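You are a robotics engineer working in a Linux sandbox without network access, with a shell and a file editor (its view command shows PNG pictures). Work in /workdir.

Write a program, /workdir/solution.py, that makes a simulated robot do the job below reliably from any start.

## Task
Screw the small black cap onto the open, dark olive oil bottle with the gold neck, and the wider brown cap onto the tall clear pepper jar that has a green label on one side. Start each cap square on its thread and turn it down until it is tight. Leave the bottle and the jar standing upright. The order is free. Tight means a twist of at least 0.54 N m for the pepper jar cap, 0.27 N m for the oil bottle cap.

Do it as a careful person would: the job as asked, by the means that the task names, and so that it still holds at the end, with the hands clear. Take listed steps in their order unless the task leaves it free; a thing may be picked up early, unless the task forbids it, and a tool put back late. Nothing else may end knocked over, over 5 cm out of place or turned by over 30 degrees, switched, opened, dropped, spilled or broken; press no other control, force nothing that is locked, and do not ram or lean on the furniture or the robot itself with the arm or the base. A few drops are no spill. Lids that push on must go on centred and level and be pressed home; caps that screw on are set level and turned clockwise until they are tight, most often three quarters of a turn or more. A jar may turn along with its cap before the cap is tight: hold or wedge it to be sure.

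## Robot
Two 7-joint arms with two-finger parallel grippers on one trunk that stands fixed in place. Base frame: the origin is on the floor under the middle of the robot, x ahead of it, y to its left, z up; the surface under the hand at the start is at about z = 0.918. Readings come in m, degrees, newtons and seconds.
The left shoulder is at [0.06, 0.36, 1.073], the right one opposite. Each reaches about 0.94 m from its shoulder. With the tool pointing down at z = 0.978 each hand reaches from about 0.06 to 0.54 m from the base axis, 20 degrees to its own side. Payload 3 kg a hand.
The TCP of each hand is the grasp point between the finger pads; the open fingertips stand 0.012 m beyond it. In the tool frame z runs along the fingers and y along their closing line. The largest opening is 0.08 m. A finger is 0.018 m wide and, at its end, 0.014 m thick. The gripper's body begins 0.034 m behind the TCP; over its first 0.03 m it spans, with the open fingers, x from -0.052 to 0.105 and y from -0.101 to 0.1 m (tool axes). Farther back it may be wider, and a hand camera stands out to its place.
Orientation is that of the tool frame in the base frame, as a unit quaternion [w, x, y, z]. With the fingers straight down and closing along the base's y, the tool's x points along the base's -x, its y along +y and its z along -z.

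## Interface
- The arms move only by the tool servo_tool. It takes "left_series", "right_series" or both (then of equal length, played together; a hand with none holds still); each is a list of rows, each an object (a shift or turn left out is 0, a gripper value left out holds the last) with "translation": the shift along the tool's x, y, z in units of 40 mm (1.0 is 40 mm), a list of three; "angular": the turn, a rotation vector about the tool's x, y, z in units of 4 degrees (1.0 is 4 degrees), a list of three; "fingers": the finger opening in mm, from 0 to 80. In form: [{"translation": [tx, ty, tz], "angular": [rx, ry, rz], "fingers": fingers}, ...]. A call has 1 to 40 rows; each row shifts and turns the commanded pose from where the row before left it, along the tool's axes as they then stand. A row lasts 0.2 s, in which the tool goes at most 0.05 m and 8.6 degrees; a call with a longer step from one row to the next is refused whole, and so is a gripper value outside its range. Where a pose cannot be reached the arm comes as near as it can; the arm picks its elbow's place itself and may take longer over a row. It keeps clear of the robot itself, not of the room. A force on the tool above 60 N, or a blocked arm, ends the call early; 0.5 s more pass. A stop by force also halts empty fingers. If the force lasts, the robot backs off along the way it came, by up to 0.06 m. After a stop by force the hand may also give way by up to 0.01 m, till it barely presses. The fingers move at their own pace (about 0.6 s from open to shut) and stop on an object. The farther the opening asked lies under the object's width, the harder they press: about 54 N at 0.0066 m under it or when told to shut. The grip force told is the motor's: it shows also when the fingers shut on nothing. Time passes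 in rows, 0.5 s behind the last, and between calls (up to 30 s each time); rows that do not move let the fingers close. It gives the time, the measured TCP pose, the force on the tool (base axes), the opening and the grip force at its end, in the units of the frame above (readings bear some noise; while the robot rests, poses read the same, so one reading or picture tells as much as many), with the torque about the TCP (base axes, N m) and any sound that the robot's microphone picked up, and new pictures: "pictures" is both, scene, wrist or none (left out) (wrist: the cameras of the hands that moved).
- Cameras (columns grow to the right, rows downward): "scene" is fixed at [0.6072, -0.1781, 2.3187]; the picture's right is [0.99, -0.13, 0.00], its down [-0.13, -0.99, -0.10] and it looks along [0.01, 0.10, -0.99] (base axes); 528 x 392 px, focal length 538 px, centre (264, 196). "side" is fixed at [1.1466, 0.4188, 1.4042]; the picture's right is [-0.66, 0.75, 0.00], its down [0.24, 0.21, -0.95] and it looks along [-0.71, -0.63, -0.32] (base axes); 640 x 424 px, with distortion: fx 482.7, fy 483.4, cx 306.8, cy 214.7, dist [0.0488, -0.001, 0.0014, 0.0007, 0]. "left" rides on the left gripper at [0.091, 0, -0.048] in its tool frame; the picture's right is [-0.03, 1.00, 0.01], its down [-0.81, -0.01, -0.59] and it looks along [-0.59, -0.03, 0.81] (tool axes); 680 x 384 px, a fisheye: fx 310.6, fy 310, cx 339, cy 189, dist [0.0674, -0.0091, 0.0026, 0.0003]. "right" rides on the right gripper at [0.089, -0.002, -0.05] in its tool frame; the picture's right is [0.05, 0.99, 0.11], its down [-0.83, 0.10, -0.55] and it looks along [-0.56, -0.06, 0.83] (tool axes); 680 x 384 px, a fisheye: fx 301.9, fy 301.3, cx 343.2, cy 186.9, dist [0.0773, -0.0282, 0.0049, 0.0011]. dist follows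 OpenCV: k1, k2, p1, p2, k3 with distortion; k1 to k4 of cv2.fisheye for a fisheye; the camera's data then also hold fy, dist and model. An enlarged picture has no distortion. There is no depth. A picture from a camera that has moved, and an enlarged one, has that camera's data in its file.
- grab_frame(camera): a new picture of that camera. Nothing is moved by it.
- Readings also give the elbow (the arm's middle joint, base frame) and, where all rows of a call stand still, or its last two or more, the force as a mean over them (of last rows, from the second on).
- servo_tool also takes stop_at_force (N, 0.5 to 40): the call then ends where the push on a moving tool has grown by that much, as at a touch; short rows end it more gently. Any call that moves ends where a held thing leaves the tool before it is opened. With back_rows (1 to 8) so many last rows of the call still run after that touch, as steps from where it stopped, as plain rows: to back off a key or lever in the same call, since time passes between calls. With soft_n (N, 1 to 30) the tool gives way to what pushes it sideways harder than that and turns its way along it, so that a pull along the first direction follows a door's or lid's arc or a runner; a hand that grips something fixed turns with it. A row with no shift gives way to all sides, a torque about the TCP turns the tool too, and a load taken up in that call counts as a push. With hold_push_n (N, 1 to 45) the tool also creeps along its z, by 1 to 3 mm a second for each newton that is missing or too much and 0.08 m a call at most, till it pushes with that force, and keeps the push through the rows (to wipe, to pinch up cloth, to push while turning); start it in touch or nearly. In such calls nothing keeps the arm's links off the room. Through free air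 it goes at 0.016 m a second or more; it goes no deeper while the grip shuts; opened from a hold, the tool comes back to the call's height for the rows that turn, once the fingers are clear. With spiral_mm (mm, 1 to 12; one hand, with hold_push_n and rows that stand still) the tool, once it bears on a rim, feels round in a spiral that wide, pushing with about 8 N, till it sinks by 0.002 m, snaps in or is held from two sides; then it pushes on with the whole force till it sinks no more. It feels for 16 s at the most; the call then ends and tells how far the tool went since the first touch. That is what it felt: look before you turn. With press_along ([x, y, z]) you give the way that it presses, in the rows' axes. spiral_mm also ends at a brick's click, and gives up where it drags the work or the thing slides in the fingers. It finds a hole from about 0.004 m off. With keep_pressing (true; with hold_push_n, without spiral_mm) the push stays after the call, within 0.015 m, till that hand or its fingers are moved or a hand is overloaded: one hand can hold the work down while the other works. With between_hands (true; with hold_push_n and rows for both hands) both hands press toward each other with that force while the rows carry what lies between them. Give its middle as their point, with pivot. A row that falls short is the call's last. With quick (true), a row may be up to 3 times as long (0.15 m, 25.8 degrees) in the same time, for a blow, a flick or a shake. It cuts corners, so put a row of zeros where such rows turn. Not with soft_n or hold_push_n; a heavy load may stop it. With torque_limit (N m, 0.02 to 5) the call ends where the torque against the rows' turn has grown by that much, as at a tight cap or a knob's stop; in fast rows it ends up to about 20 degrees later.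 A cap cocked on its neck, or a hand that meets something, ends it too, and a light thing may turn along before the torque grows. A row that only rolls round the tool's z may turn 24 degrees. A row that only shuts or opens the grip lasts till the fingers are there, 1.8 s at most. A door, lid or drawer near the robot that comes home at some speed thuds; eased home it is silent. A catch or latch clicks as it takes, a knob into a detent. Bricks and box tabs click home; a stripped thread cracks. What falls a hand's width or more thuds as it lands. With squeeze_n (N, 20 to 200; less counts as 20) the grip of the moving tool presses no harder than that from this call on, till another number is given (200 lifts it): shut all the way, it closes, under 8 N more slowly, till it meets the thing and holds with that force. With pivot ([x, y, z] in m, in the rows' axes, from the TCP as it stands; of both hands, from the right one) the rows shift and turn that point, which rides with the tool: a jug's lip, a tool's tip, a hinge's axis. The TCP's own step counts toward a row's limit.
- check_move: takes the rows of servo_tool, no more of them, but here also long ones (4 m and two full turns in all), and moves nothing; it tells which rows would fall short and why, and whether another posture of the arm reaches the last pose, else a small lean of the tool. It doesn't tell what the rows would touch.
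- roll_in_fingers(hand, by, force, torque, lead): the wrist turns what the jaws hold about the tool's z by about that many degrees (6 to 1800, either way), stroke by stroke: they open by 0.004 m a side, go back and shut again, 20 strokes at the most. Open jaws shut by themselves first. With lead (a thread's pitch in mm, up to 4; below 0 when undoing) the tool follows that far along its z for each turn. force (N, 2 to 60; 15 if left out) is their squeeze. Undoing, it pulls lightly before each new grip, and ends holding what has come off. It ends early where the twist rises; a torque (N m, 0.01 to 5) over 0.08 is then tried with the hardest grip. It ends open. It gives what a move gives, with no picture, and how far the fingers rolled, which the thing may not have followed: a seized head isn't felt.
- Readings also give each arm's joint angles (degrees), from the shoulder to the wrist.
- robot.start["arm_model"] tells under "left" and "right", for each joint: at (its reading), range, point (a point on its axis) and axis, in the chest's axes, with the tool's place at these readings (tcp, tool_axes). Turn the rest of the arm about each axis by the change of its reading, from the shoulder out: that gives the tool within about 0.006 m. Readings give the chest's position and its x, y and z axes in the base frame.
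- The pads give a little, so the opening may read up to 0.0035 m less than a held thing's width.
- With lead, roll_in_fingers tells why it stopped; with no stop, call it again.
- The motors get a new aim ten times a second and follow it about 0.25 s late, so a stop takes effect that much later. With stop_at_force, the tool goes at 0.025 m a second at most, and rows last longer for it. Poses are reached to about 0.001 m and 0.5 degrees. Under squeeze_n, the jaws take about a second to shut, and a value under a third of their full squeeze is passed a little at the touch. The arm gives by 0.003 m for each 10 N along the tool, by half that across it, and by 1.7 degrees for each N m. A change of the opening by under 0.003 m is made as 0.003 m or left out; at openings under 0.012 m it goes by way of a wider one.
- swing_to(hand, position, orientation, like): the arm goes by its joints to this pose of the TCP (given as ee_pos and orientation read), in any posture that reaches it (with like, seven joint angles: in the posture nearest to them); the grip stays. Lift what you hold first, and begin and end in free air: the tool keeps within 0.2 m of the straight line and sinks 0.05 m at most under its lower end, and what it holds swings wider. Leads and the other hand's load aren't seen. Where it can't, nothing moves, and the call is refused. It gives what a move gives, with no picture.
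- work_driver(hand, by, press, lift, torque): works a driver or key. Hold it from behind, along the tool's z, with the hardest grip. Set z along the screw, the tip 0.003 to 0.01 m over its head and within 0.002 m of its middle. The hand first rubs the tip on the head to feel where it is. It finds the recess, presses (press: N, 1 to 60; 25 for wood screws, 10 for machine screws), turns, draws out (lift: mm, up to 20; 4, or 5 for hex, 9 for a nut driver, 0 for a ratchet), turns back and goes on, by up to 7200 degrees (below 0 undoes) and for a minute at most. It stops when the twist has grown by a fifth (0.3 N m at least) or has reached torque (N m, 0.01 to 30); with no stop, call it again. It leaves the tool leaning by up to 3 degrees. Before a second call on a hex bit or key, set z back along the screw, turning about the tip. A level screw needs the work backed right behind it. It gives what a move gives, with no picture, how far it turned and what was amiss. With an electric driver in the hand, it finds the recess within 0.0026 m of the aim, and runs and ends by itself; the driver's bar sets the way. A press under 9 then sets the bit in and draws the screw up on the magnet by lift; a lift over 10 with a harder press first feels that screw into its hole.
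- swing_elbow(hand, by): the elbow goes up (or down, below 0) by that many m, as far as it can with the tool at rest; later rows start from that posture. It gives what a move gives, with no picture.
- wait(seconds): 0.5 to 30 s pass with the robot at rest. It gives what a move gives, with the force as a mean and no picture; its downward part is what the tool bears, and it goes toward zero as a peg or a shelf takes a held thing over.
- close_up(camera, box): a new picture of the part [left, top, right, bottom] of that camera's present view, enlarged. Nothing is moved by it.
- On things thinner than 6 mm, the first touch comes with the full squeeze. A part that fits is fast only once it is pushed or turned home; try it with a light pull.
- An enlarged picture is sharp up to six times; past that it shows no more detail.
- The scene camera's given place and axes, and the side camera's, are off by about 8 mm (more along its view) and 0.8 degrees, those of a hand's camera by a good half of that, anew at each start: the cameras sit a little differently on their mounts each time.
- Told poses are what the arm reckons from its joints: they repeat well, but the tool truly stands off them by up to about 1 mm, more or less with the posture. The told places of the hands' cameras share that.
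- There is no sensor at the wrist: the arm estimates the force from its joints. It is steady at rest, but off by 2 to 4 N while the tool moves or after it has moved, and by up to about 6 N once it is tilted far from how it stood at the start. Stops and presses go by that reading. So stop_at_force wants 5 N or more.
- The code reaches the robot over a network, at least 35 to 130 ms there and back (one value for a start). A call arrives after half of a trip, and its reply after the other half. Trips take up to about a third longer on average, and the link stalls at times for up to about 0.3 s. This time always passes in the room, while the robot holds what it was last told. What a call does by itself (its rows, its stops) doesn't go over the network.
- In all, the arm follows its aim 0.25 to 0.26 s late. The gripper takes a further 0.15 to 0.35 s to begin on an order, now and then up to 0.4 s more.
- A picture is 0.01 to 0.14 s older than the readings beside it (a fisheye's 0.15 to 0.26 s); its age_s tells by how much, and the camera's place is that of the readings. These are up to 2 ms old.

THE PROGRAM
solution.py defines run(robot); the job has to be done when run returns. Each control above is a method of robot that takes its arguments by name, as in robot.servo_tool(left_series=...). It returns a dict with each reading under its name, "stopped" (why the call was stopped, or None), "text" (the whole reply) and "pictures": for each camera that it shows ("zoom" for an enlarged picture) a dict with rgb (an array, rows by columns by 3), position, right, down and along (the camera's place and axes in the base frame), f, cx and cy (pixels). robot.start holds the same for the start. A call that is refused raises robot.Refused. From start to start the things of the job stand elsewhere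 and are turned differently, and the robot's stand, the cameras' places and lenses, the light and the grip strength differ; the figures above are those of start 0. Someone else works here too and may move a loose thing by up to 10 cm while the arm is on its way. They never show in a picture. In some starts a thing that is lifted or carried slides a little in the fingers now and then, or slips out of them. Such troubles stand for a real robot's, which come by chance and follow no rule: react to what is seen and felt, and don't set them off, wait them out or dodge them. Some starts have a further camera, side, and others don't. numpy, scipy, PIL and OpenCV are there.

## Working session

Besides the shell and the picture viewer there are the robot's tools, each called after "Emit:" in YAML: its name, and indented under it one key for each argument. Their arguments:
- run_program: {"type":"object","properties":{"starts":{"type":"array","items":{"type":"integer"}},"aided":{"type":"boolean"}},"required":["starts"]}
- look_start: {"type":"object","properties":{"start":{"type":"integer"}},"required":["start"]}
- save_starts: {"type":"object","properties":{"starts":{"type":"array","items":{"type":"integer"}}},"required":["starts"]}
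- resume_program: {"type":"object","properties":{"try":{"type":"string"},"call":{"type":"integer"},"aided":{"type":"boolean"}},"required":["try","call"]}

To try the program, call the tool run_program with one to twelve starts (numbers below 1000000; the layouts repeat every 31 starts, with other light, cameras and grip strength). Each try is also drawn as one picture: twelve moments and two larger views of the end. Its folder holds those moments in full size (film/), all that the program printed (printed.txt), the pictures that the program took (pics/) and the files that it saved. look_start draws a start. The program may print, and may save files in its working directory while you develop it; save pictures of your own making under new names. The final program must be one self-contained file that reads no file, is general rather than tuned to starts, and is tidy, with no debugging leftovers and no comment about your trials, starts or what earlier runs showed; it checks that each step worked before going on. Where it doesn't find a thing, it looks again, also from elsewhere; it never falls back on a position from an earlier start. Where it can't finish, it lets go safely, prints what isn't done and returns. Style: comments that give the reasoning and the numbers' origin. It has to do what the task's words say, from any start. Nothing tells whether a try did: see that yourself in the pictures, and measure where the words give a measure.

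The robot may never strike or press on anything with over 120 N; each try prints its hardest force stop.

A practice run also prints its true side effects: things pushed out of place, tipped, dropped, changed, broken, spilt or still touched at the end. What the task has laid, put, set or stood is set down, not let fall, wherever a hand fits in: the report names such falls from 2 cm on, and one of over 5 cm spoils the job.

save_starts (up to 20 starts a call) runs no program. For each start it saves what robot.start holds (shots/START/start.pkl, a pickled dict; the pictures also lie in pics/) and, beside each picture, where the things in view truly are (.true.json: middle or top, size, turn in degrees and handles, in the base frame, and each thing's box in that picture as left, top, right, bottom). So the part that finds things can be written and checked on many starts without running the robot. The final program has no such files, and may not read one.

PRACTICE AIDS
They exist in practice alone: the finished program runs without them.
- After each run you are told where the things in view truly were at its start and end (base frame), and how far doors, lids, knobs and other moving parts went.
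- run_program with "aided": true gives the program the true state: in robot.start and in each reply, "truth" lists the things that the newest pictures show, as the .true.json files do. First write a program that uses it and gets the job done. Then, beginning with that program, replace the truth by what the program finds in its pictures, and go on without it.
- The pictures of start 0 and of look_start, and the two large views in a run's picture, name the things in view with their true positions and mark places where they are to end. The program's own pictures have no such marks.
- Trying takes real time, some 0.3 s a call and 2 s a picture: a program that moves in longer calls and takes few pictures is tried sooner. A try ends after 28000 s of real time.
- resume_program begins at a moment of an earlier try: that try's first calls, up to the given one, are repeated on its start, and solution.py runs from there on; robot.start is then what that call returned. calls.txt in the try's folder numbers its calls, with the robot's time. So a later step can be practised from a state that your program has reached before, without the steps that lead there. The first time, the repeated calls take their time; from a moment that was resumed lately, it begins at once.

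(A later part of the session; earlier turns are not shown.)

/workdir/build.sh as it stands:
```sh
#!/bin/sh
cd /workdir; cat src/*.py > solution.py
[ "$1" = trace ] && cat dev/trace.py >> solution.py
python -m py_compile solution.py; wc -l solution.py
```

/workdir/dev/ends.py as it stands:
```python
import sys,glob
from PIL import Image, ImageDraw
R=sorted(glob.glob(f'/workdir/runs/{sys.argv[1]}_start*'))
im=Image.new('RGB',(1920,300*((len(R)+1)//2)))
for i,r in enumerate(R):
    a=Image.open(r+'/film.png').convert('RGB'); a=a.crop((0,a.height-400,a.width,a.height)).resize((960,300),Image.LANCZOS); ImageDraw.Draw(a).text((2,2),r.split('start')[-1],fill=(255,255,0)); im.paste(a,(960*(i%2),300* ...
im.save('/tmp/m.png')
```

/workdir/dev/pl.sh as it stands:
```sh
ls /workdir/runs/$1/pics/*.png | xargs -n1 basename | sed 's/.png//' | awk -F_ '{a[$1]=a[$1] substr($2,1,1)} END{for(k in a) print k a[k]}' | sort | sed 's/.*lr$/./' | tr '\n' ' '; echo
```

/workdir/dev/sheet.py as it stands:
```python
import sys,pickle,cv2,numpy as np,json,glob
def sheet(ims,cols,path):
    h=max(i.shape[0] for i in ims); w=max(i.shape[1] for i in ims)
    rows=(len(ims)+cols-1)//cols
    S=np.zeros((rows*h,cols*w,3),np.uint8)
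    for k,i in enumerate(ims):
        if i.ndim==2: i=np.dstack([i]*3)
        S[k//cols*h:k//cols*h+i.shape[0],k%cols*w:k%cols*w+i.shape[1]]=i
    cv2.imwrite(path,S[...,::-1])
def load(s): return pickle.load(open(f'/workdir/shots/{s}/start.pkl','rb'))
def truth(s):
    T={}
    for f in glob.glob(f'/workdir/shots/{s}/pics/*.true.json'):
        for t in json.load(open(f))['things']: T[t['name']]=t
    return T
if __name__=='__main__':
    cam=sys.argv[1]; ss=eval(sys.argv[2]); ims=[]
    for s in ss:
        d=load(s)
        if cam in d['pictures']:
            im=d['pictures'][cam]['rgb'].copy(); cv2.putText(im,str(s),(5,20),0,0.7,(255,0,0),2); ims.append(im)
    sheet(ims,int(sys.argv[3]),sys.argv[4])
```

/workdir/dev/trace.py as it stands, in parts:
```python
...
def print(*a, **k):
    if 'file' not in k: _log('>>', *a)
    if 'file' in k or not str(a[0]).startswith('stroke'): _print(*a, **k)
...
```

```bash
cd /workdir && python3 dev/ends.py 063 && cat dev/p_head.py dev/p_x.py dev/lib.py; ls runs/064_start4662 runs/065_start4662 runs/065_start4662/pics; cat runs/065_start4662/printed.txt | head -50
```

```text
def setup(robot, hand='right'):
    np.set_printoptions(precision=4, suppress=True, linewidth=200)
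    rig = Rig(robot)
    def show(tag, truth=True):
        s = ''
        if truth:
            T = {t['name']: t for t in robot.grab_frame(camera=hand)['truth']}
            c = T['pepper jar cap']; s = 'cap-tcp(tool) %s yaw %s tilt %s' % ((((np.array(c['centre']) - rig.pose(hand)[0]) @ rig.pose(hand)[1]) * 1000).round(), c['yaw'], c['tilt'])
        print(tag, 't %.1f' % rig.now['t'], rig.read(hand, 'ee_pos'), 'yaw %.1f' % bearing(rig.pose(hand)[1][:, 1]), 'F', rig.now[hand + '_ft_force'], 'oF', rig.now[OTHER[hand] + '_ft_force'],
              rig.now[hand + '_finger_gap'], rig.now[hand + '_gripper_force'], (rig.now['stopped'] or '')[:60], s)
    show('start')
    return rig, hand, show
def run(robot):
    rig, hand, show = setup(robot, 'left')
    print(robot.start['text'][-300:])
    r = robot.grab_frame(camera='left')
    for t in r['truth']:
        if t['name'].startswith('pepper'): print(t)
    r = robot.grab_frame(camera='side')
    for t in r['truth']:
        if t['name'] == 'pepper jar cap':
            print(t)
    b = [t for t in r['truth'] if t['name'] == 'pepper jar cap'][0]
    P = r['pictures']['side']; d = np.array(b['centre']) - P['position']; u = P['cx'] + P['f'] * (d @ P['right']) / (d @ P['along']); v = P['cy'] + P['f'] * (d @ P['down']) / (d @ P['along'])
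    robot.close_up(camera='side', box=[int(u - 40), int(v - 30), int(u + 40), int(v + 50)])
import glob,pickle,json,sys,time
for f in sorted(glob.glob('/workdir/src/*.py')): exec(compile(open(f).read(),f,'exec'))
sys.path.insert(0,'/workdir/dev')
from sheet import sheet,truth
np.set_printoptions(precision=4,suppress=True,linewidth=200)
STARTS=[0,1,2,3,4,5,6,7,8,9,10,11,12,14,17,18,19,20,21,22,24,25,27,29]
def survey(s):
    d=pickle.load(open(glob.glob(f'/workdir/runs/01[45]_start{s}/survey.pkl')[0],'rb')); V=[]
    for r in d:
        sp=[body(h,np.array(r[h+'_joint angles'])) for h in HANDS]
        for h in HANDS:
            v=View(r['pictures'][h],h,(np.array(r[h+'_ee_pos']),Rotation.from_quat(np.roll(r[h+'_orientation'],-1)).as_matrix())); v.hide(np.vstack([c for c,_ in sp]),np.concatenate([x for _,x in sp])+0.003); V.append(v)
    return V
def calibrated(s):
    V=survey(s); M=pickle.load(open('/workdir/out/mounts.pkl','rb'))[s]
    for v in V: v.remount(M[v.hand])
    return V
NAMES = {'oil bottle': 'olive oil bottle', 'pepper jar': 'pepper jar', 'black cap': 'oil bottle cap', 'brown cap': 'pepper jar cap'}
def unpack(p,mount):
    im=cv2.imdecode(p['png'],-1); v=View(dict(p['picture'],rgb=im[...,:3]),p['hand'],p.get('pose')); v.free[:]=im[...,3]/255; v.remount(mount); return v
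def make(name): 
    b,j=Bottle(),Jar(); return {t.name:t for t in (b,j,b.cap,j.cap)}[name]
def fits(run):
    F=pickle.load(open(f'/workdir/runs/{run}/fits.pkl','rb'))
    for f in F: f['v']=unpack(f['view'],f['mount']); f['run']=run
    return F
def overlay(v,items,k=2):
    im=cv2.resize(v.rgb,None,fx=k,fy=k,interpolation=cv2.INTER_CUBIC)
    m=cv2.resize(v.free,None,fx=k,fy=k)>0.5; im[m^(cv2.erode(m.astype(np.uint8),np.ones((3,3)))>0)]=(0,0,255)
    for t,pos,yaw,col in items:
        for p in v.project(t.in_view(v,pos,yaw)[0]): cv2.circle(im,(int((p[0]+.5)*k),int((p[1]+.5)*k)),1,col,-1)
    return im
def tpos(t): return np.r_[t['centre'][:2],t['foot_top_z'][0]]
def surveys(run):
    out=[]
    for f in sorted(glob.glob(f'/workdir/runs/{run}/survey*.pkl'),key=lambda f:int(f.split('survey')[1][:-4])):
        d=pickle.load(open(f,'rb')); out.append(([unpack(p,d['mounts'][p['hand']]) for p in d['views']],d['mounts']))
    return out
def orbit(s):
    V,M=surveys(f'020_start{s}')[0]; O=pickle.load(open(f'/workdir/runs/020_start{s}/orbit.pkl','rb'))
    for o in O: o['v']=unpack(o['view'],M[o['view']['hand']])
    return V,M,O

def fill_poses(V,O):
    "older saves lack the hand's pose: derive it from the camera's told pose"
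    for h in HANDS:
        own=[o for o in O if o['v'].hand==h]
        t=np.mean([(o['pose'][0]-o['v'].told[0])@o['v'].told[1] for o in own],0); R=Rotation.from_matrix([o['v'].told[1].T@o['pose'][1] for o in own]).mean().as_matrix()
        for v in V+[o['v'] for o in own]:
            if v.hand==h: v.hand_pose=(v.told[0]+v.told[1]@t,v.told[1]@R)
def orbits():
    R=pickle.load(open('/workdir/out/orbit_mounts.pkl','rb'))
    for s in (2,0,9):
        V,M,O=orbit(s); fill_poses(V,O); N=[o['v'] for o in O]
        for v in V+N: v.remount(R[s][v.hand])
        T={}
        for o in O: T.update(o['truth'])
        yield s,V,N,T

def room_of(run,k=0):
    "rebuild a planner from a run's saved room"
    f=f'/workdir/out/rooms/{run}.pkl' if '.' in run else sorted(glob.glob(f'/workdir/runs/{run}/room*.pkl'),key=lambda f:int(f.split('room')[1][:-4]))[k]
    heights,bare,counter,places=pickle.load(open(f,'rb')); b,j=Bottle(),Jar(); T=[b,j,b.cap,j.cap]
    for t,(p,y) in zip(T,places): t.put(p,y); t.home=(p,y)
    r=Room.__new__(Room); r.counter,r.things,r.heights,r.bare=counter,T,heights,bare; r.cells=Room.CELLS+counter*UP
    levels=np.arange(62)*.01
    r.gaps=ndimage.distance_transform_edt((levels>heights[...,None]+.005)|(heights==0)[...,None],.01)
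    return Planner(r),T

def survey_k(run,k):
    f=sorted(glob.glob(f'/workdir/runs/{run}/survey*.pkl'),key=lambda f:int(f.split('survey')[1][:-4]))[k]
    d=pickle.load(open(f,'rb')); return [unpack(p,d['mounts'][p['hand']]) for p in d['views']]
runs/064_start4662:
calls.txt
film
film.png
pics
printed.txt
solution.py

runs/065_start4662:
calls.txt
film
film.png
pics
printed.txt
solution.py

runs/065_start4662/pics:
050_left.json
050_left.png
Traceback (most recent call last):
  File "solution.py", line 1771, in run
    rig, hand, show = setup(robot, 'left')
                      ~~~~~^^^^^^^^^^^^^^^
  File "solution.py", line 1768, in setup
    show('start')
    ~~~~^^^^^^^^^
  File "solution.py", line 1765, in show
    c = T['pepper jar cap']; s = 'cap-tcp(tool) %s yaw %s tilt %s' % ((((np.array(c['centre']) - rig.pose(hand)[0]) @ rig.pose(hand)[1]) * 1000).round(), c['yaw'], c['tilt'])
        ~^^^^^^^^^^^^^^^^^^
KeyError: 'pepper jar cap'
```

View /tmp/m.png

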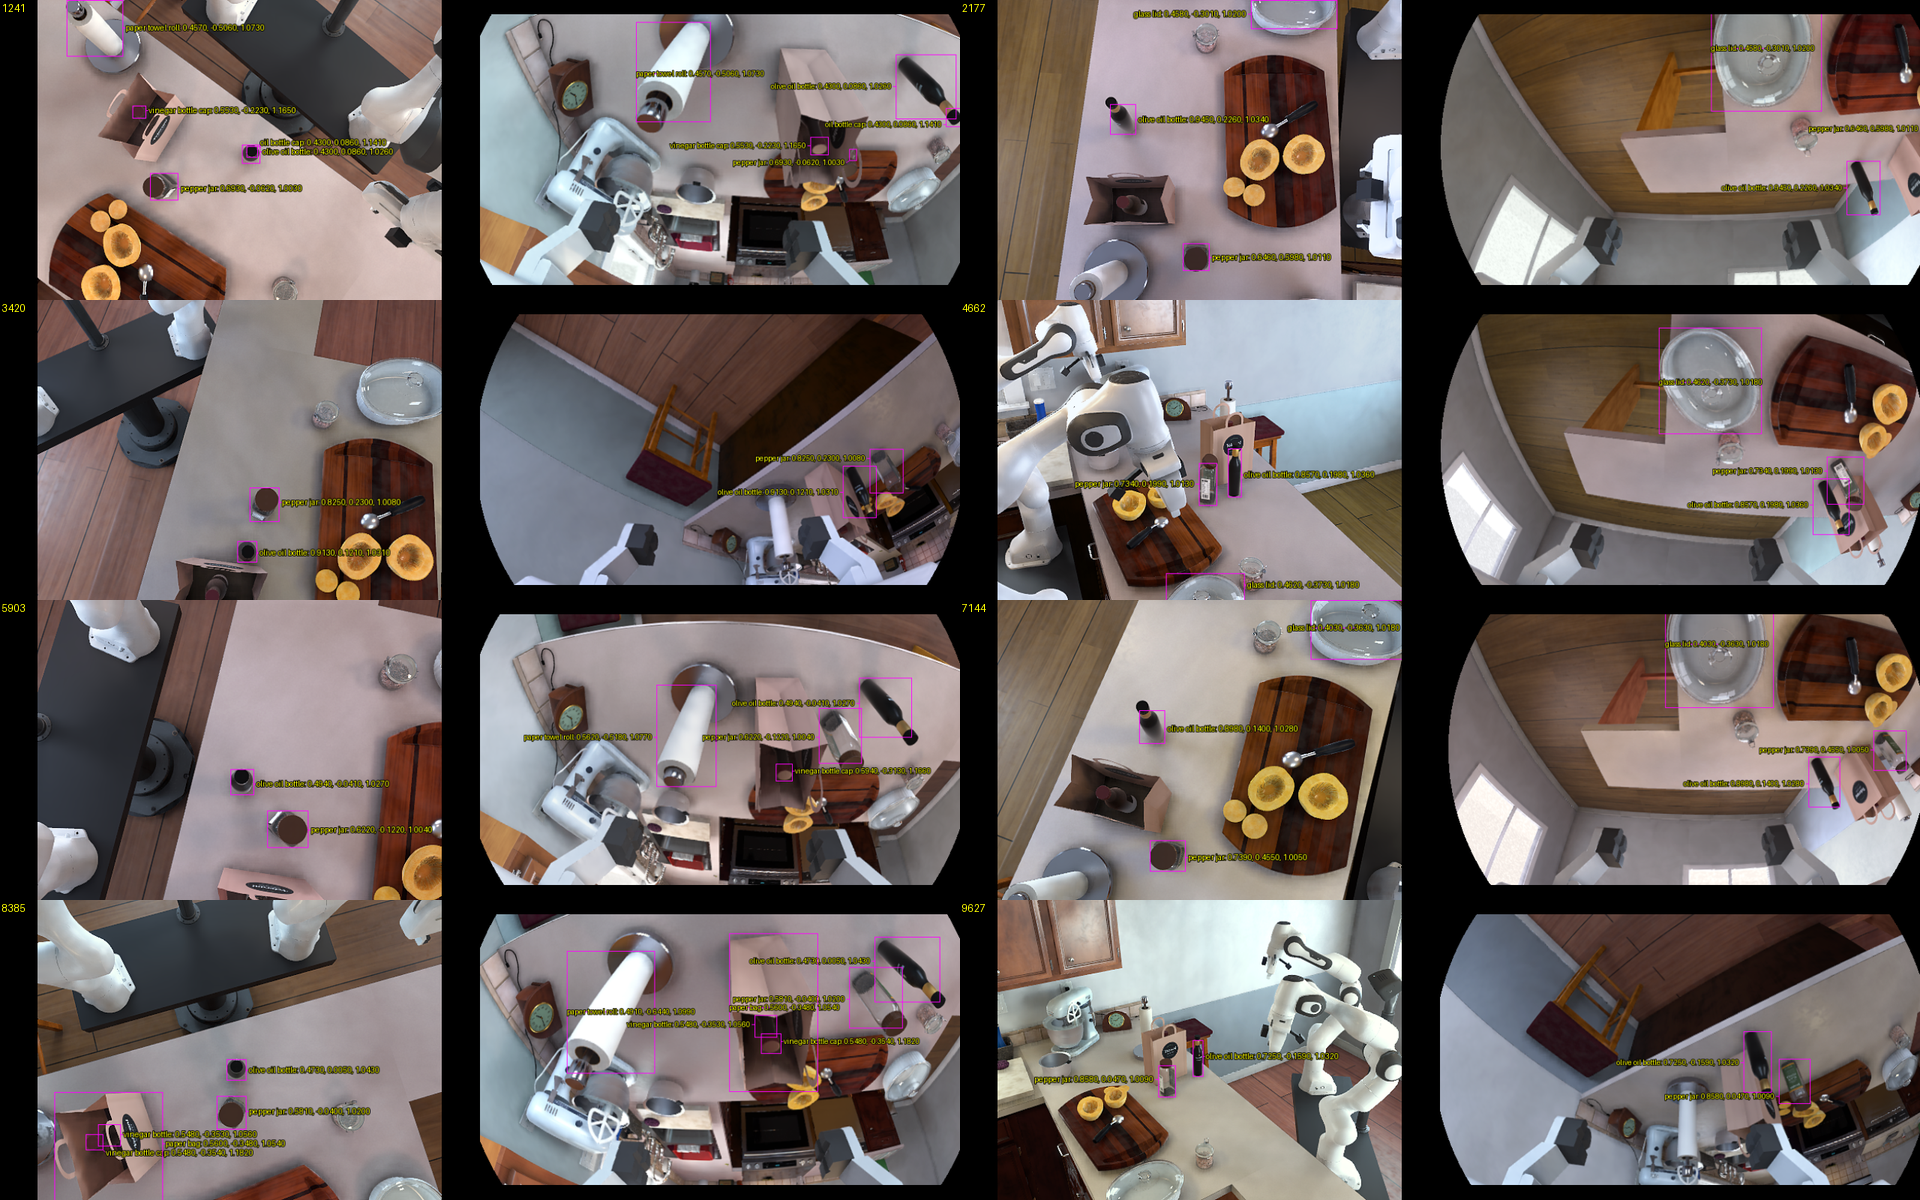

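```bash
cd /workdir && cat > dev/p_x.py <<'EOF'


def zoom(robot, centre, cam='side', w=36):
    P = robot.grab_frame(camera=cam)['pictures'][cam]; d = np.array(centre) - P['position']; u = P['cx'] + P['f'] * (d @ P['right']) / (d @ P['along']); v = P['cy'] + P['f'] * (d @ P['down']) / (d @ P['along'])
    return robot.close_up(camera=cam, box=[int(u - w), int(v - w * .8), int(u + w), int(v + w * .8)])
def run(robot):
    for cam in ('side', 'scene'):
        r = zoom(robot, [0.734, 0.198, 1.10], cam)
        for t in r['truth']:
            if t['name'].startswith('pepper'): print(t)
EOF
cat src/*.py dev/p_x.py > solution.py; sed -n 25,45p runs/063_start4662/calls.txt | cut -c1-200
```

```text
25 85.3 s servo_tool
26 86.3 s wait
27 86.4 s grab_frame
28 88.4 s servo_tool
29 90.1 s servo_tool
30 92.3 s servo_tool
31 93.8 s swing_to
32 97.1 s swing_to
33 98.5 s swing_to
34 100.7 s swing_to
35 102.1 s swing_to
36 104.3 s swing_to
37 105.3 s servo_tool
38 106.7 s servo_tool
39 107.8 s servo_tool
40 108.6 s servo_tool
41 111.9 s servo_tool
42 115.1 s servo_tool
43 118.3 s servo_tool
44 121.6 s servo_tool
45 124.8 s servo_tool
```

Emit:
resume_program:
  try: "063_start4662"
  call: 36
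  aided: true

```text
start 4662: the program ran to its end; ended at 103 s after 4 calls; force stops 0; side effects: pepper jar/cap is still touched; picture: runs/066_start4662/film.png
truly, at the start (base frame, m): olive oil bottle middle [0.835, 0.193, 1.036], turned 105.0 degrees; pepper jar middle [0.734, 0.198, 1.013], turned 143.0 degrees; squash end middle [0.542, 0.297, 0.965], turned 47.0 degrees; ice cream scoop middle [0.428, 0.041, 0.97], turned 34.0 degrees; glass lid middle [0.462, -0.373, 1.018], turned -145.0 degrees; squash half middle [0.533, 0.191, 0.987], turned 57.0 degrees; squash end middle [0.605, 0.275, 0.964], turned 9.0 degrees; squash half middle [0.396, 0.167, 0.993], turned 51.0 degrees; salt jar lid middle [0.674, -0.281, 0.995], turned to -0.0 degrees (shut 0.0, open 125.0); salt jar clasp middle [0.699, -0.317, 1.0], turned to 0.0 degrees (shut 0.0, open 100.0); carving board middle [0.462, 0.098, 0.934], turned 94.0 degrees; casserole dish middle [0.462, -0.373, 0.953], turned -145.0 degrees; salt jar middle [0.674, -0.281, 0.951], turned 34.0 degrees
truly, at the end (base frame, m): olive oil bottle middle [0.835, 0.193, 1.036], turned 105.0 degrees; pepper jar middle [0.734, 0.198, 1.013], turned 143.0 degrees; pepper jar cap middle [0.367, 0.415, 1.41], turned -149.0 degrees; glass lid middle [0.462, -0.373, 1.018], turned -145.0 degrees
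truly, parts that move: salt jar lid turns from 0 (shut) to 125 (open) degrees: -0 at the start, -0 to -0 on the way, -0 at the end; salt jar clasp turns from 0 (shut) to 100 (open) degrees: 0 at the start, 0 to 0 on the way, 0 at the end
{'name': 'pepper jar', 'centre': [0.734, 0.198, 1.013], 'size': [0.064, 0.072, 0.197], 'yaw': 143.0, 'tilt': 0, 'foot_top_z': [0.914, 1.111]}
{'name': 'pepper jar cap', 'centre': [0.367, 0.415, 1.41], 'size': [0.062, 0.061, 0.024], 'yaw': -149.0, 'tilt': 12, 'foot_top_z': [1.39, 1.43]}
{'name': 'pepper jar', 'centre': [0.734, 0.198, 1.013], 'size': [0.064, 0.072, 0.197], 'yaw': 143.0, 'tilt': 0, 'foot_top_z': [0.914, 1.111]}
{'name': 'pepper jar cap', 'centre': [0.367, 0.415, 1.41], 'size': [0.062, 0.061, 0.024], 'yaw': -149.0, 'tilt': 12, 'foot_top_z': [1.39, 1.43]}
```

```bash
cd /workdir && head -c 1500 runs/063_start4662/printed.txt; echo; awk '{printf "%s:%s ", $1, substr($4,1,5)}' runs/063_start4662/calls.txt | cut -c1-3000; echo; sh dev/pl.sh 063_start4662 | cut -c1-800; ls runs/063_start4662/film; cat runs/064_start4662/printed.txt | cut -c1-400; cat runs/064_start4662/calls.txt | tail -5;  cat runs/065_start4662/calls.txt | tail -3
```

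```text
Looking again, since the left arm was stopped: stopped (left hand): the held thing left the tool; the commanded pose is now the measured one.
The brown cap is not to be seen standing on the counter.
Looking again, since the left arm was stopped: stopped in row 5 (left hand): the held thing left the tool; the commanded pose is now the measured one.
The brown cap is not to be seen standing on the counter.
The black cap is tight on the oil bottle: 0.64 N m after 275 degrees.
Looking again, since the oil bottle is not where it should be.
The brown cap is not to be seen standing on the counter.
The brown cap is not to be seen standing on the counter.
The brown cap is not to be seen standing on the counter.
The brown cap is not to be seen standing on the counter.
The brown cap is not to be seen standing on the counter.
The brown cap is not to be seen standing on the counter.
The brown cap is not to be seen standing on the counter.
The brown cap is not to be seen standing on the counter.
The brown cap is not to be seen standing on the counter.
The brown cap is not to be seen standing on the counter.
The brown cap is not to be seen standing on the counter.
The brown cap is not to be seen standing on the counter.
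The brown cap is not to be seen standing on the counter.
The brown cap is not to be seen standing on the counter.
The brown cap is not to be seen standing on the counter.
The brown cap is not to be seen standing on the counter.
The brown cap is not to be seen standing on the 
1:servo 2:servo 3:servo 4:servo 5:servo 6:servo 7:servo 8:servo 9:servo 10:servo 11:servo 12:servo 13:servo 14:servo 15:servo 16:servo 17:swing 18:swing 19:servo 20:swing 21:swing 22:swing 23:wait 24:grab_ 25:servo 26:wait 27:grab_ 28:servo 29:servo 30:servo 31:swing 32:swing 33:swing 34:swing 35:swing 36:swing 37:servo 38:servo 39:servo 40:servo 41:servo 42:servo 43:servo 44:servo 45:servo 46:servo 47:servo 48:servo 49:servo 50:servo 51:servo 52:servo 53:swing 54:swing 55:servo 56:swing 57:swing 58:swing 59:swing 60:wait 61:grab_ 62:servo 63:wait 64:grab_ 65:servo 66:servo 67:servo 68:servo 69:servo 70:swing 71:swing 72:swing 73:servo 74:servo 75:servo 76:servo 77:servo 78:servo 79:servo 80:servo 81:servo 82:servo 83:servo 84:servo 85:servo 86:servo 87:servo 88:servo 89:swing 90:swing 91:servo 92:swing 93:swing 94:swing 95:swing 96:swing 97:swing 98:swing 99:wait 100:grab_ 101:servo 102:wait 103:grab_ 104:servo 105:servo 106:servo 107:servo 108:servo 109:servo 110:servo 111:servo 112:wait 113:grab_ 114:swing 115:swing 116:swing 117:swing 118:servo 119:swing 120:swing 121:swing 122:swing 123:swing 124:swing 125:wait 126:grab_ 127:servo 128:wait 129:grab_ 130:servo 131:servo 132:servo 133:swing 134:swing 135:swing 136:swing 137:swing 138:wait 139:grab_ 140:servo 141:wait 142:grab_ 143:servo 144:servo 145:servo 146:servo 147:servo 148:servo 149:wait 150:grab_ 151:servo 152:servo 153:wait 154:grab_ 155:swing 156:swing 157:servo 158:swing 159:swing 160:swing 161:wait 162:grab_ 163:servo 164:wait 165:grab_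 166:servo 167:servo 168:servo 169:swing 170:swing 171:swing 172:wait 173:grab_ 174:servo 175:wait 176:grab_ 177:servo 178:servo 179:servo 180:servo 181:wait 182:grab_ 183:servo 184:servo 185:servo 186:servo 187:servo 188:wait 189:grab_ 190:servo 191:servo 192:servo 193:servo 194:wait 195:grab_ 196:servo 197:servo 198:servo 199:servo 200:servo 201:servo 202:servo 203:servo 204:wait 205:grab_ 206:servo 207:servo 208:servo 209:servo 210:wait 211:grab_ 212:swing 213:swing 214:swing 215:servo 216:swing 217:swing 218:swing 219:wait 220:grab_ 221:servo 222:wait 223:grab_ 224:servo 225:servo 226:servo 227:servo 228:servo 229:servo 230:servo 231:servo 232:wait 233:grab_ 234:swing 235:swing 236:swing 237:servo 238:servo 239:servo 240:servo 241:servo 242:servo 243:servo 244:servo 245:servo 246:servo 247:servo 248:servo 249:servo 250:servo 251:servo 252:servo 253:swing 254:swing 255:swing 256:swing 257:servo 258:servo 259:servo 260:servo 261:servo 262:servo 263:servo 264:servo 265:servo 266:servo 267:servo 268:servo 269:servo 270:servo 271:servo 272:servo 273:swing 274:swing 275:swing 276:swing 277:servo 278:servo 279:servo 280:servo 281:servo 282:servo 283:servo 284:servo 285:servo 286:servo 287:servo 288:servo 289:servo 290:servo 291:servo 292:servo 293:swing 294:swing 295:swing 296:swing 297:servo 298:servo 299:servo 300:servo 301:servo 302:servo 303:servo 304:servo 305:servo 306:servo 307:servo 308:servo 309:servo 310:servo 311:servo 312:servo 313:swing 314

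000lrss . . . . . . . . . . . . 032l 036l . . . . . . . . . . . . 079l 083l . . . . . . . . . . . . 124l 128l 139l 153r 156r 167r 170r 179r 183r 192l 195l 203r 206r 213r 221r 227r 238r 244r 253l 257l 268l . . . . . . . . . . . . . . . . . . . . . . . . . . . . . . . . . . . . . . . . . . . . . . . . . . . . . . . . . . . . . . . . . . . . . . . . . . . . . . . . . . . . . . . . . . . . . . . . . . . . . . . . . . . . . . . . . . . . . . . . . . . . . . . . . . . . . . . . . . . . . . . . . . . . . . . . . . . . . . . . . . . . . . . . . . . . . . . . . . . . . . . . . . . . . . . . . . . . . . . . . . . . 
00_0s.png
01_40s.png
02_104s.png
03_176s.png
04_270s.png
05_377s.png
06_517s.png
07_751s.png
08_1075s.png
09_1290s.png
10_1508s.png
11_1732s.png
start t 97.1 [0.7112 0.0916 1.2376] yaw 73.1 F [0.6, -2.9, -3.0] oF [1.3, -1.3, -0.3] 0.0601 32.5  cap-tcp(tool) [ 1.  0. 21.] yaw -166.0 tilt 10
-1.3, -0.3]
right_torque: [0.11, 0.29, -0.11]
right_finger_gap: 0.0799
right_gripper_force: 0.1
right_joint angles: [-9.3, -38.1, -0.4, 102.1, -0.3, 103.9, -9.6]
right_elbow: [-0.068, -0.3402, 1.373]
chest position: [-0.0, -0.0, 1.0729]
chest axes: [[1.0, 0.0, 0.0], [0.0, 1.0, 0.0], [0.0, 0.0, 1.0]]
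{'name': 'pepper jar', 'centre': [0.734, 0.198, 1.013], 'size': [0.064, 0.072, 0.197], 'yaw': 143.0, 'tilt': 0, 'foot_top_z': [0.914, 1.111]}
{'name': 'pepper jar cap', 'centre': [0.714, 0.092, 1.217], 'size': [0.062, 0.061, 0.024], 'yaw': -166.0, 'tilt': 10, 'foot_top_z': [1.199, 1.236]}
{'name': 'pepper jar cap', 'centre': [0.714, 0.092, 1.217], 'size': [0.062, 0.061, 0.024], 'yaw': -166.0, 'tilt': 10, 'foot_top_z': [1.199, 1.236]}
32 97.1 s swing_to
33 97.2 s grab_frame
34 97.2 s grab_frame
35 97.3 s grab_frame
36 97.4 s close_up
35 101.4 s swing_to
36 103.1 s swing_to
37 103.1 s grab_frame
```

```bash
cd /workdir && ./build.sh; cat dev/slips.py; grep -l -i "left the tool\|slipped" runs/*/printed.txt runs/*/log.txt 2>/dev/null
```

```text
1755 solution.py
def run(robot):
    job=Job(robot); rig=job.rig; job.survey(STATIONS); P=job.planner
    def tr(hand,thing):
        rig.call('grab_frame',camera=hand); t=_TRUTH.get(_NAMES[thing.name])
        return (np.array(t['centre']),t['tilt']) if t else (np.full(3,np.nan),None)
    for thing in [job.vessels[0],job.vessels[1],job.caps[1],job.caps[0]]:
      try:
        if thing in job.caps: G=[P.cap_grasps(h,[thing]).best(1) for h in HANDS]; op=thing.opening; lift=.08
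        else: G=[g[g.offset[:,2]<.22] for g in P.lifts(thing).values()]; op=.08; lift=.045
        g=min([x[0] for x in G if len(x)],key=lambda x:x.cost); hand=job.take(thing,g,op); out=[]
        for k in range(6):
            tcp,tool=rig.pose(hand); c0=tr(hand,thing)[0]-tcp; up=tcp+lift*UP
            try:
                rig.move(hand,(up,tool),step=.008); a=tr(hand,thing); a=(a[0]-rig.pose(hand)[0]-c0,a[1])
                rig.move(hand,*[(up+d,tool) for d in ((-.02,0,0),(0,.02,0),(0,-.02,0),(0,.02,0),(0,0,0))],step=.008)
            except Trouble as e:
                print(thing.name,k,e,'height',rig.pose(hand)[0]-tcp); rig.call('wait',seconds=2); b=tr(hand,thing); print('  lies',b[0]-tcp-c0,b[1]); break
            b=tr(hand,thing); b=(b[0]-rig.pose(hand)[0]-c0,b[1])
            out.append('%.0f/%s %.0f/%s'%(a[0][2]*1000,a[1],b[0][2]*1000,b[1]))
            job.set_down(hand,lift); rig.fingers(hand,op); rig.move(hand,(tcp,tool),step=.004); rig.fingers(hand,0)
        print(thing.name,' | '.join(out)); job.leave(hand)
      except Trouble as e: print(thing.name,e); job.withdraw()
runs/023_start2/printed.txt
runs/023_start33/printed.txt
runs/023_start64/printed.txt
runs/024_start9/printed.txt
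runs/025_start5/printed.txt
runs/025_start7/printed.txt
runs/030_start16/printed.txt
runs/030_start20/printed.txt
runs/031_start21/printed.txt
runs/031_start23/printed.txt
runs/041_start352/printed.txt
runs/062_start903/printed.txt
runs/063_start2177/printed.txt
runs/063_start4662/printed.txt
runs/023_start2/log.txt
runs/023_start33/log.txt
runs/023_start64/log.txt
runs/024_start9/log.txt
runs/025_start5/log.txt
runs/025_start7/log.txt
runs/030_start16/log.txt
runs/030_start20/log.txt
runs/031_start21/log.txt
runs/031_start23/log.txt
runs/041_start352/log.txt
```

```bash
cd /workdir && for r in 023_start2 023_start33 023_start64 024_start9 025_start5 025_start7 030_start16 030_start20 031_start21 031_start23 041_start352; do echo "== $r"; grep -h "== \(SEAT\|CARRY\)\|left the tool\|slipped" runs/$r/log.txt | grep -B2 TROUBLE | grep -v "^--" | cut -c1-110; done 2>&1 | head -90; for r in 062_start903 063_start2177; do echo == $r; cut -c1-130 runs/$r/printed.txt; done; ls runs | cut -d_ -f1 | uniq -c | awk '$1>1{printf "%s:%s ",$2,$1}'
```

```text
== 023_start2
 180   #54 t123 servo r 6  [ 0.6032 -0.0955  1.1386] yaw 147.3 F [1.4, -0.3, -0.9] Tz -0.01 oF [-0.3, -0.4, -2
 180 !! TROUBLE the right arm was stopped: stopped in row 6 (right hand): the held thing left the tool; the co
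 231   #83 t174 servo l 11  [0.7092 0.0218 1.0036] yaw 90.2 F [-2.8, 1.2, -2.4] Tz -0.03 oF [0.5, -0.1, -1.1] 
 231 !! TROUBLE the left arm was stopped: stopped in row 11 (left hand): the held thing left the tool; the com
 256   #101 t199 servo l 22  [0.6599 0.1041 1.0036] yaw 30.2 F [-1.7, -1.3, -1.8] Tz 0.03 oF [0.2, -0.3, -1.2]
 256 !! TROUBLE the left arm was stopped: stopped in row 18 (left hand): the held thing left the tool; the com
== 023_start33
 242   #83 t173 servo r 22  [ 0.5987 -0.0804  1.1396] yaw 148.0 F [1.1, -0.8, 0.1] Tz -0.05 oF [0.0, 0.9, 1.0]
 242 !! TROUBLE the right arm was stopped: stopped in row 6 (right hand): the held thing left the tool; the co
 459   #186 t365 servo l 22  [0.6603 0.1145 1.0028] yaw 29.9 F [-1.1, 0.6, 1.4] Tz -0.01 oF [0.3, 0.6, -0.1] o
 459 !! TROUBLE the left arm was stopped: stopped in row 8 (left hand): the held thing left the tool; the comm
== 023_start64
 245   #81 t175 servo r 6  [ 0.604  -0.0948  1.1376] yaw 147.7 F [-1.4, 1.0, -0.3] Tz -0.12 oF [-0.9, -0.6, 0.
 245 !! TROUBLE the right arm was stopped: stopped in row 6 (right hand): the held thing left the tool; the co
== 024_start9
 129 == SEAT oil bottle
 391   #136 t309 servo r 1  [ 0.4878 -0.0441  1.1615] yaw -175.8 F [-1.1, -1.2, -0.8] Tz -0.09 oF [-0.8, 2.9, 
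 391 !! TROUBLE the right arm was stopped: stopped in row 1 (right hand): the held thing left the tool; the co
== 025_start5
 174   #27 t77 servo l 8  [0.7138 0.0824 1.0005] yaw 105.2 F [-0.8, -1.7, -1.7] Tz 0.07 oF [-1.0, 0.5, -1.2] o
 174 !! TROUBLE the left arm was stopped: stopped in row 8 (left hand): the held thing left the tool; the comm
 174 >> Looking again, since the left arm was stopped: stopped in row 8 (left hand): the held thing left the t
 284   #58 t161 servo l 8  [0.7139 0.0852 0.9688] yaw 29.7 F [-1.7, -2.2, 0.2] Tz -0.03 oF [-0.6, 1.0, -0.2] o
 284 !! TROUBLE the left arm was stopped: stopped in row 5 (left hand): the held thing left the tool; the comm
 610 == SEAT pepper jar
 618   #174 t369 swing r 0  [ 0.6567 -0.0217  1.1325] yaw 138.6 F [-0.7, 1.4, 0.6] Tz 0.08 oF [0.5, 0.9, 0.2] 
 618 !! TROUBLE the right arm was stopped: stopped (right hand): the held thing left the tool; the commanded p
== 025_start7
 884 == CARRY pepper jar [l y-50 p60 f1 h0.192 c0.3 ] [0.6431 0.5766 0.9123] 0.152
 907   #245 t508 servo l 26  [ 0.607  -0.1497  1.1604] yaw 40.2 F [-0.2, -2.0, -0.4] Tz -0.16 oF [1.3, 2.2, 1.
 907 !! TROUBLE the left arm was stopped: stopped in row 10 (left hand): the held thing left the tool; the com
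== 030_start16
 437 == CARRY pepper jar [l y-144 p30 f1 h0.130 c2.7 ] [0.39   0.22   0.9076] 0.052
 540   #139 t299 servo l 8  [0.6232 0.0818 1.001 ] yaw -60.0 F [-1.8, 0.1, -2.0] Tz 0.19 oF [0.6, -0.5, -2.0] 
 540 !! TROUBLE the left arm was stopped: stopped in row 8 (left hand): the held thing left the tool; the comm
 540 >> Looking again, since the left arm was stopped: stopped in row 8 (left hand): the held thing left the t
 655   #172 t389 servo l 8  [0.6226 0.0533 0.9685] yaw 15.0 F [-2.6, -0.7, -1.7] Tz -0.01 oF [0.2, 0.4, -0.2] 
 655 !! TROUBLE the left arm was stopped: stopped in row 5 (left hand): the held thing left the tool; the comm
== 030_start20
 424 == CARRY pepper jar [r y-57 p45 f-1 h0.187 c4.4 ] [0.46   0.23   0.9216] 0.077
 462   #119 t235 servo r 13  [ 0.5454 -0.1215  1.1442] yaw -146.6 F [0.5, 0.8, -1.0] Tz -0.25 oF [1.3, -0.3, -
 462 !! TROUBLE the right arm was stopped: stopped in row 6 (right hand): the held thing left the tool; the co
== 031_start21
 568 == CARRY pepper jar [l y43 p60 f1 h0.187 c0.3 ] [ 0.7    -0.02    0.9159] 0.027
 594   #153 t316 servo l 32  [0.756  0.1989 1.1296] yaw 127.9 F [2.4, -1.3, -1.1] Tz -0.18 oF [1.2, 0.8, 0.0] 
 594 !! TROUBLE the left arm was stopped: stopped in row 5 (left hand): the held thing left the tool; the comm
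 673 == CARRY pepper jar [l y41 p60 f1 h0.187 c0.3 ] [ 0.7    -0.03    0.9158] 0.027
 710   #188 t408 servo l 32  [0.7524 0.1974 1.1305] yaw 127.4 F [1.3, -1.2, 1.1] Tz -0.17 oF [-0.3, -0.2, 0.4]
 710 !! TROUBLE the left arm was stopped: stopped in row 4 (left hand): the held thing left the tool; the comm
 875 == SEAT pepper jar
 878   #241 t535 swing l 0  [0.7036 0.1601 1.119 ] yaw 89.7 F [1.2, -0.7, -0.8] Tz -0.05 oF [1.2, 0.7, -0.8] o
 878 !! TROUBLE the left arm was stopped: stopped (left hand): the held thing left the tool; the commanded pos
1147 == CARRY pepper jar [l y9 p75 f1 h0.192 c0.2 ] [0.72   0.2354 0.9159] 0.027
1170   #362 t764 servo l 25  [0.7188 0.1463 1.1352] yaw 120.0 F [0.5, -1.5, -0.5] Tz -0.23 oF [1.6, 1.2, 0.9] 
1170 !! TROUBLE the left arm was stopped: stopped in row 16 (left hand): the held thing left the tool; the com
1247 == CARRY pepper jar [l y29 p75 f1 h0.192 c0.2 ] [0.72   0.2354 0.9159] 0.027
1282   #397 t859 servo l 12  [0.7202 0.2032 1.1353] yaw 128.2 F [0.5, -0.9, -0.6] Tz -0.24 oF [-0.3, 0.7, 0.0]
1282 !! TROUBLE the left arm was stopped: stopped in row 9 (left hand): the held thing left the tool; the comm
== 031_start23
 445 == CARRY pepper jar [r y80 p75 f1 h0.187 c0.3 ] [0.62   0.04   0.9201] 0.027
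 485   #115 t251 servo r 9  [ 0.6137 -0.0433  1.1343] yaw 170.7 F [-2.1, 0.1, 4.3] Tz -0.12 oF [-2.8, 1.2, 1.0
 485 !! TROUBLE the right arm was stopped: stopped in row 1 (right hand): the held thing left the tool; the co
 613 == CARRY pepper jar [r y80 p75 f1 h0.187 c0.3 ] [0.56   0.08   0.9202] 0.027
 654   #151 t353 servo r 15  [0.6176 0.0034 1.1337] yaw 170.3 F [-1.2, -1.8, 1.7] Tz -0.07 oF [-1.4, 0.5, -1.1
 654 !! TROUBLE the right arm was stopped: stopped in row 6 (right hand): the held thing left the tool; the co
== 041_start352
 106 == SEAT oil bottle
 397   #122 t231 servo l 8  [0.8176 0.0954 1.0151] yaw 60.3 F [-1.4, -0.8, -1.4] Tz 0.11 oF [-0.2, 0.2, 0.0] o
 397 !! TROUBLE the left arm was stopped: stopped in row 8 (left hand): the held thing left the tool; the comm
== 062_start903
The black cap is tight on the oil bottle: 0.64 N m after 274 degrees.
The brown cap is tight on the pepper jar: 0.85 N m after 273 degrees.
Looking again, since the left arm was stopped: stopped in row 16 (left hand): the held thing left the tool; the commanded pose is 
Looking again, since the left arm was stopped: stopped in row 5 (left hand): the held thing left the tool; the commanded pose is n
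Looking again, since the left arm was stopped: stopped in row 1 (left hand): the held thing left the tool; the commanded pose is n
== 063_start2177
The black cap is tight on the oil bottle: 0.56 N m after 275 degrees.
Looking again, since the left arm was stopped: stopped in row 6 (left hand): the held thing left the tool; the commanded pose is n
Looking again, since the left arm was stopped: stopped in row 6 (left hand): the held thing left the tool; the commanded pose is n
The brown cap is tight on the pepper jar: 1.02 N m after 272 degrees.
Looking again, since the pepper jar is not where it should be.
Looking again, since the left arm was stopped: stopped in row 1 (left hand): the held thing left the tool; the commanded pose is n
013:2 014:12 015:12 020:3 021:2 023:4 024:4 025:12 030:8 031:8 032:8 034:4 040:8 062:8 063:8 
```

```bash
cd /workdir && for r in 023_start2 023_start33 024_start9 025_start5 030_start16 031_start21 041_start352; do echo "== $r"; grep -h "locate b.* cap\|TROUBLE\|>> \(Not\|The b.*tight\)" runs/$r/log.txt | grep -v "locate black" | cut -c1-120 | head -14; done 2>&1 | sed 's/the \(left\|right\) arm was stopped: //' | cut -c1-100
```

```text
== 023_start2
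  96 locate brown cap [0.711  0.0211 0.9065] yaw 0.0 share 0.88 
 129 !! TROUBLE the oil bottle is not where it should be
 180 !! TROUBLE stopped in row 6 (right hand): the held thing left the tool; the commanded po
 231 !! TROUBLE stopped in row 11 (left hand): the held thing left the tool; the commanded pos
 256 !! TROUBLE stopped in row 18 (left hand): the held thing left the tool; the commanded pos
== 023_start33
  94 locate brown cap [0.7112 0.0217 0.9057] yaw 0.0 share 0.86 
 126 !! TROUBLE the oil bottle is not where it should be
 242 !! TROUBLE stopped in row 6 (right hand): the held thing left the tool; the commanded po
 459 !! TROUBLE stopped in row 8 (left hand): the held thing left the tool; the commanded pose
== 024_start9
  92 locate brown cap [ 0.6983 -0.023   0.9142] yaw 0.0 share 0.80 
 163 !! TROUBLE the black cap is not where it should be
 218 locate brown cap [ 0.6983 -0.0229  0.9137] yaw 0.0 share 0.80 
 238 !! TROUBLE the oil bottle is not where it should be
 297 locate brown cap [ 0.6983 -0.0228  0.9133] yaw 0.0 share 0.80 
 391 !! TROUBLE stopped in row 1 (right hand): the held thing left the tool; the commanded po
 480 locate brown cap [ 0.6985 -0.0222  0.9127] yaw 0.0 share 0.77 
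 763 !! TROUBLE the black cap does not get tight
 836 locate brown cap [ 0.6986 -0.023   0.9139] yaw 0.0 share 0.80 
 875 !! TROUBLE the oil bottle is not where it should be
 948 locate brown cap [ 0.6988 -0.023   0.914 ] yaw 0.0 share 0.80 
1039 locate brown cap [ 0.6988 -0.0227  0.9153] yaw 0.0 share 0.78 
1129 locate brown cap [ 0.6978 -0.0232  0.9136] yaw 0.0 share 0.81 
1138 !! TROUBLE no way to get both hands to the oil bottle
== 025_start5
 121 locate brown cap [ 0.7029 -0.0371  0.9078] yaw 0.0 share 0.83 
 174 !! TROUBLE stopped in row 8 (left hand): the held thing left the tool; the commanded pose
 248 locate brown cap [ 0.7031 -0.0368  0.9064] yaw 0.0 share 0.80 
 284 !! TROUBLE stopped in row 5 (left hand): the held thing left the tool; the commanded pose
 359 locate brown cap [ 0.7037 -0.0356  0.9069] yaw 0.0 share 0.76 
 586 >> The black cap is tight on the oil bottle: 0.74 N m after 277 degrees.
 618 !! TROUBLE stopped (right hand): the held thing left the tool; the commanded pose is now
 690 locate brown cap [ 0.641  -0.0353  0.9053] yaw 0.0 share 0.76 
 897 >> The brown cap is tight on the pepper jar: 0.76 N m after 273 degrees.
== 030_start16
 134 locate brown cap [0.6241 0.0824 0.9072] yaw 0.0 share 0.69 
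 406 >> The black cap is tight on the oil bottle: 0.66 N m after 274 degrees.
 540 !! TROUBLE stopped in row 8 (left hand): the held thing left the tool; the commanded pose
 619 locate brown cap [0.6235 0.053  0.907 ] yaw 0.0 share 0.68 
 655 !! TROUBLE stopped in row 5 (left hand): the held thing left the tool; the commanded pose
 725 locate brown cap [0.6356 0.0583 0.9055] yaw 0.0 share 0.65 
 912 >> The brown cap is tight on the pepper jar: 0.81 N m after 274 degrees.
== 031_start21
 158 locate brown cap [0.7125 0.122  0.9157] yaw 0.0 share 0.86 
 457 >> The black cap is tight on the oil bottle: 0.60 N m after 279 degrees.
 594 !! TROUBLE stopped in row 5 (left hand): the held thing left the tool; the commanded pose
 665 locate brown cap [0.7121 0.122  0.9151] yaw 0.0 share 0.85 
 710 !! TROUBLE stopped in row 4 (left hand): the held thing left the tool; the commanded pose
 783 locate brown cap [0.713  0.1226 0.9147] yaw 0.0 share 0.86 
 878 !! TROUBLE stopped (left hand): the held thing left the tool; the commanded pose is now t
 947 locate brown cap [0.7081 0.1492 0.9162] yaw 0.0 share 0.88 
1147 >> The brown cap is tight on the pepper jar: 0.92 N m after 272 degrees.
1170 !! TROUBLE stopped in row 16 (left hand): the held thing left the tool; the commanded pos
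1282 !! TROUBLE stopped in row 9 (left hand): the held thing left the tool; the commanded pose
== 041_start352
  67 locate brown cap [0.8268 0.0907 0.9194] yaw 0.0 share 0.82 
 372 >> The black cap is tight on the oil bottle: 0.70 N m after 276 degrees.
 397 !! TROUBLE stopped in row 8 (left hand): the held thing left the tool; the commanded pose
 475 locate brown cap [0.8225 0.0986 0.9189] yaw 0.0 share 0.82 
 685 >> The brown cap is tight on the pepper jar: 1.00 N m after 274 degrees.
```

```bash
cd /workdir && cut -c1-120 runs/063_start7144/printed.txt; sh dev/pl.sh 063_start7144; cut -c1-120 runs/063_start8385/printed.txt; sh dev/pl.sh 063_start8385; cat runs/063_start7144/pics/217_left.json; python3 - <<'EOF'
from PIL import Image
R='/workdir/runs/063_start7144/pics/'
n=['214_left','217_left','245_left','248_left','278_left','281_left']
im=Image.new('RGB',(1360,384*3))
for i,k in enumerate(n): im.paste(Image.open(R+k+'.png'),(680*(i%2),384*(i//2)))
im.save('/tmp/m.png')
EOF
```

```text
The black cap is tight on the oil bottle: 0.55 N m after 273 degrees.
Looking again, since the pepper jar is not where it should be.
Looking again, since the pepper jar is not where it should be.
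Looking again, since the pepper jar is not where it should be.
Looking again, since the pepper jar is not where it should be.
Looking again, since the pepper jar is not where it should be.
The brown cap is tight on the pepper jar: 0.94 N m after 270 degrees.
000lrss . . . . . . . . . . . . 033l 037l 049l 058l 061l 070l 073l 082l 087l 098r 101r 110l 113l 120l 129l 136l 146l 152l 162l 165l 176l 182l 185l 196l 203l 206l 214l 217l . . . . . . . . . . . . 245l 248l . . . . . . . . . . . . 278l 281l . . . . . . . . . . . . 309l 313l . . . . . . . . . . . . 341l 344l . . . . . . . . . . . . 373l 376l 384l 388l 397l 401l 409r 412r 418r 424r 431r 438r 444r 453r 459r 469l 472l 482l 
Looking again, since the black cap did not go over the neck.
The black cap is tight on the oil bottle: 0.77 N m after 272 degrees.
The brown cap is tight on the pepper jar: 0.91 N m after 273 degrees.
000lrss . . . . . . . . . . . . 032l 036l 047l 050l 058l 068l 071l 079l 088l 091l 099l 108l 111l 119l 128l . . . . . . . . . . . . 169l 172l 183l 187l 195l 199l 208l 211l 219r 222r 229r 236r 243r 253r 260r 271r 274r 282r 285r 294r 298r 306l 309l 318r 321r 327r 334r 340r 346r 353r 360r 366r 377r 383r 
{"position": [0.8175, -0.1323, 1.2382], "right": [-0.7506, -0.6605, 0.0189], "down": [-0.6569, 0.7429, -0.129], "along": [0.0711, -0.1093, -0.9915], "f": 293.1, "cx": 319.6, "cy": 196.8, "fy": 292.6, "dist": [0.0486, -0.0237, 0.0068, -0.0005], "model": "fisheye", "age_s": 0.216}
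```

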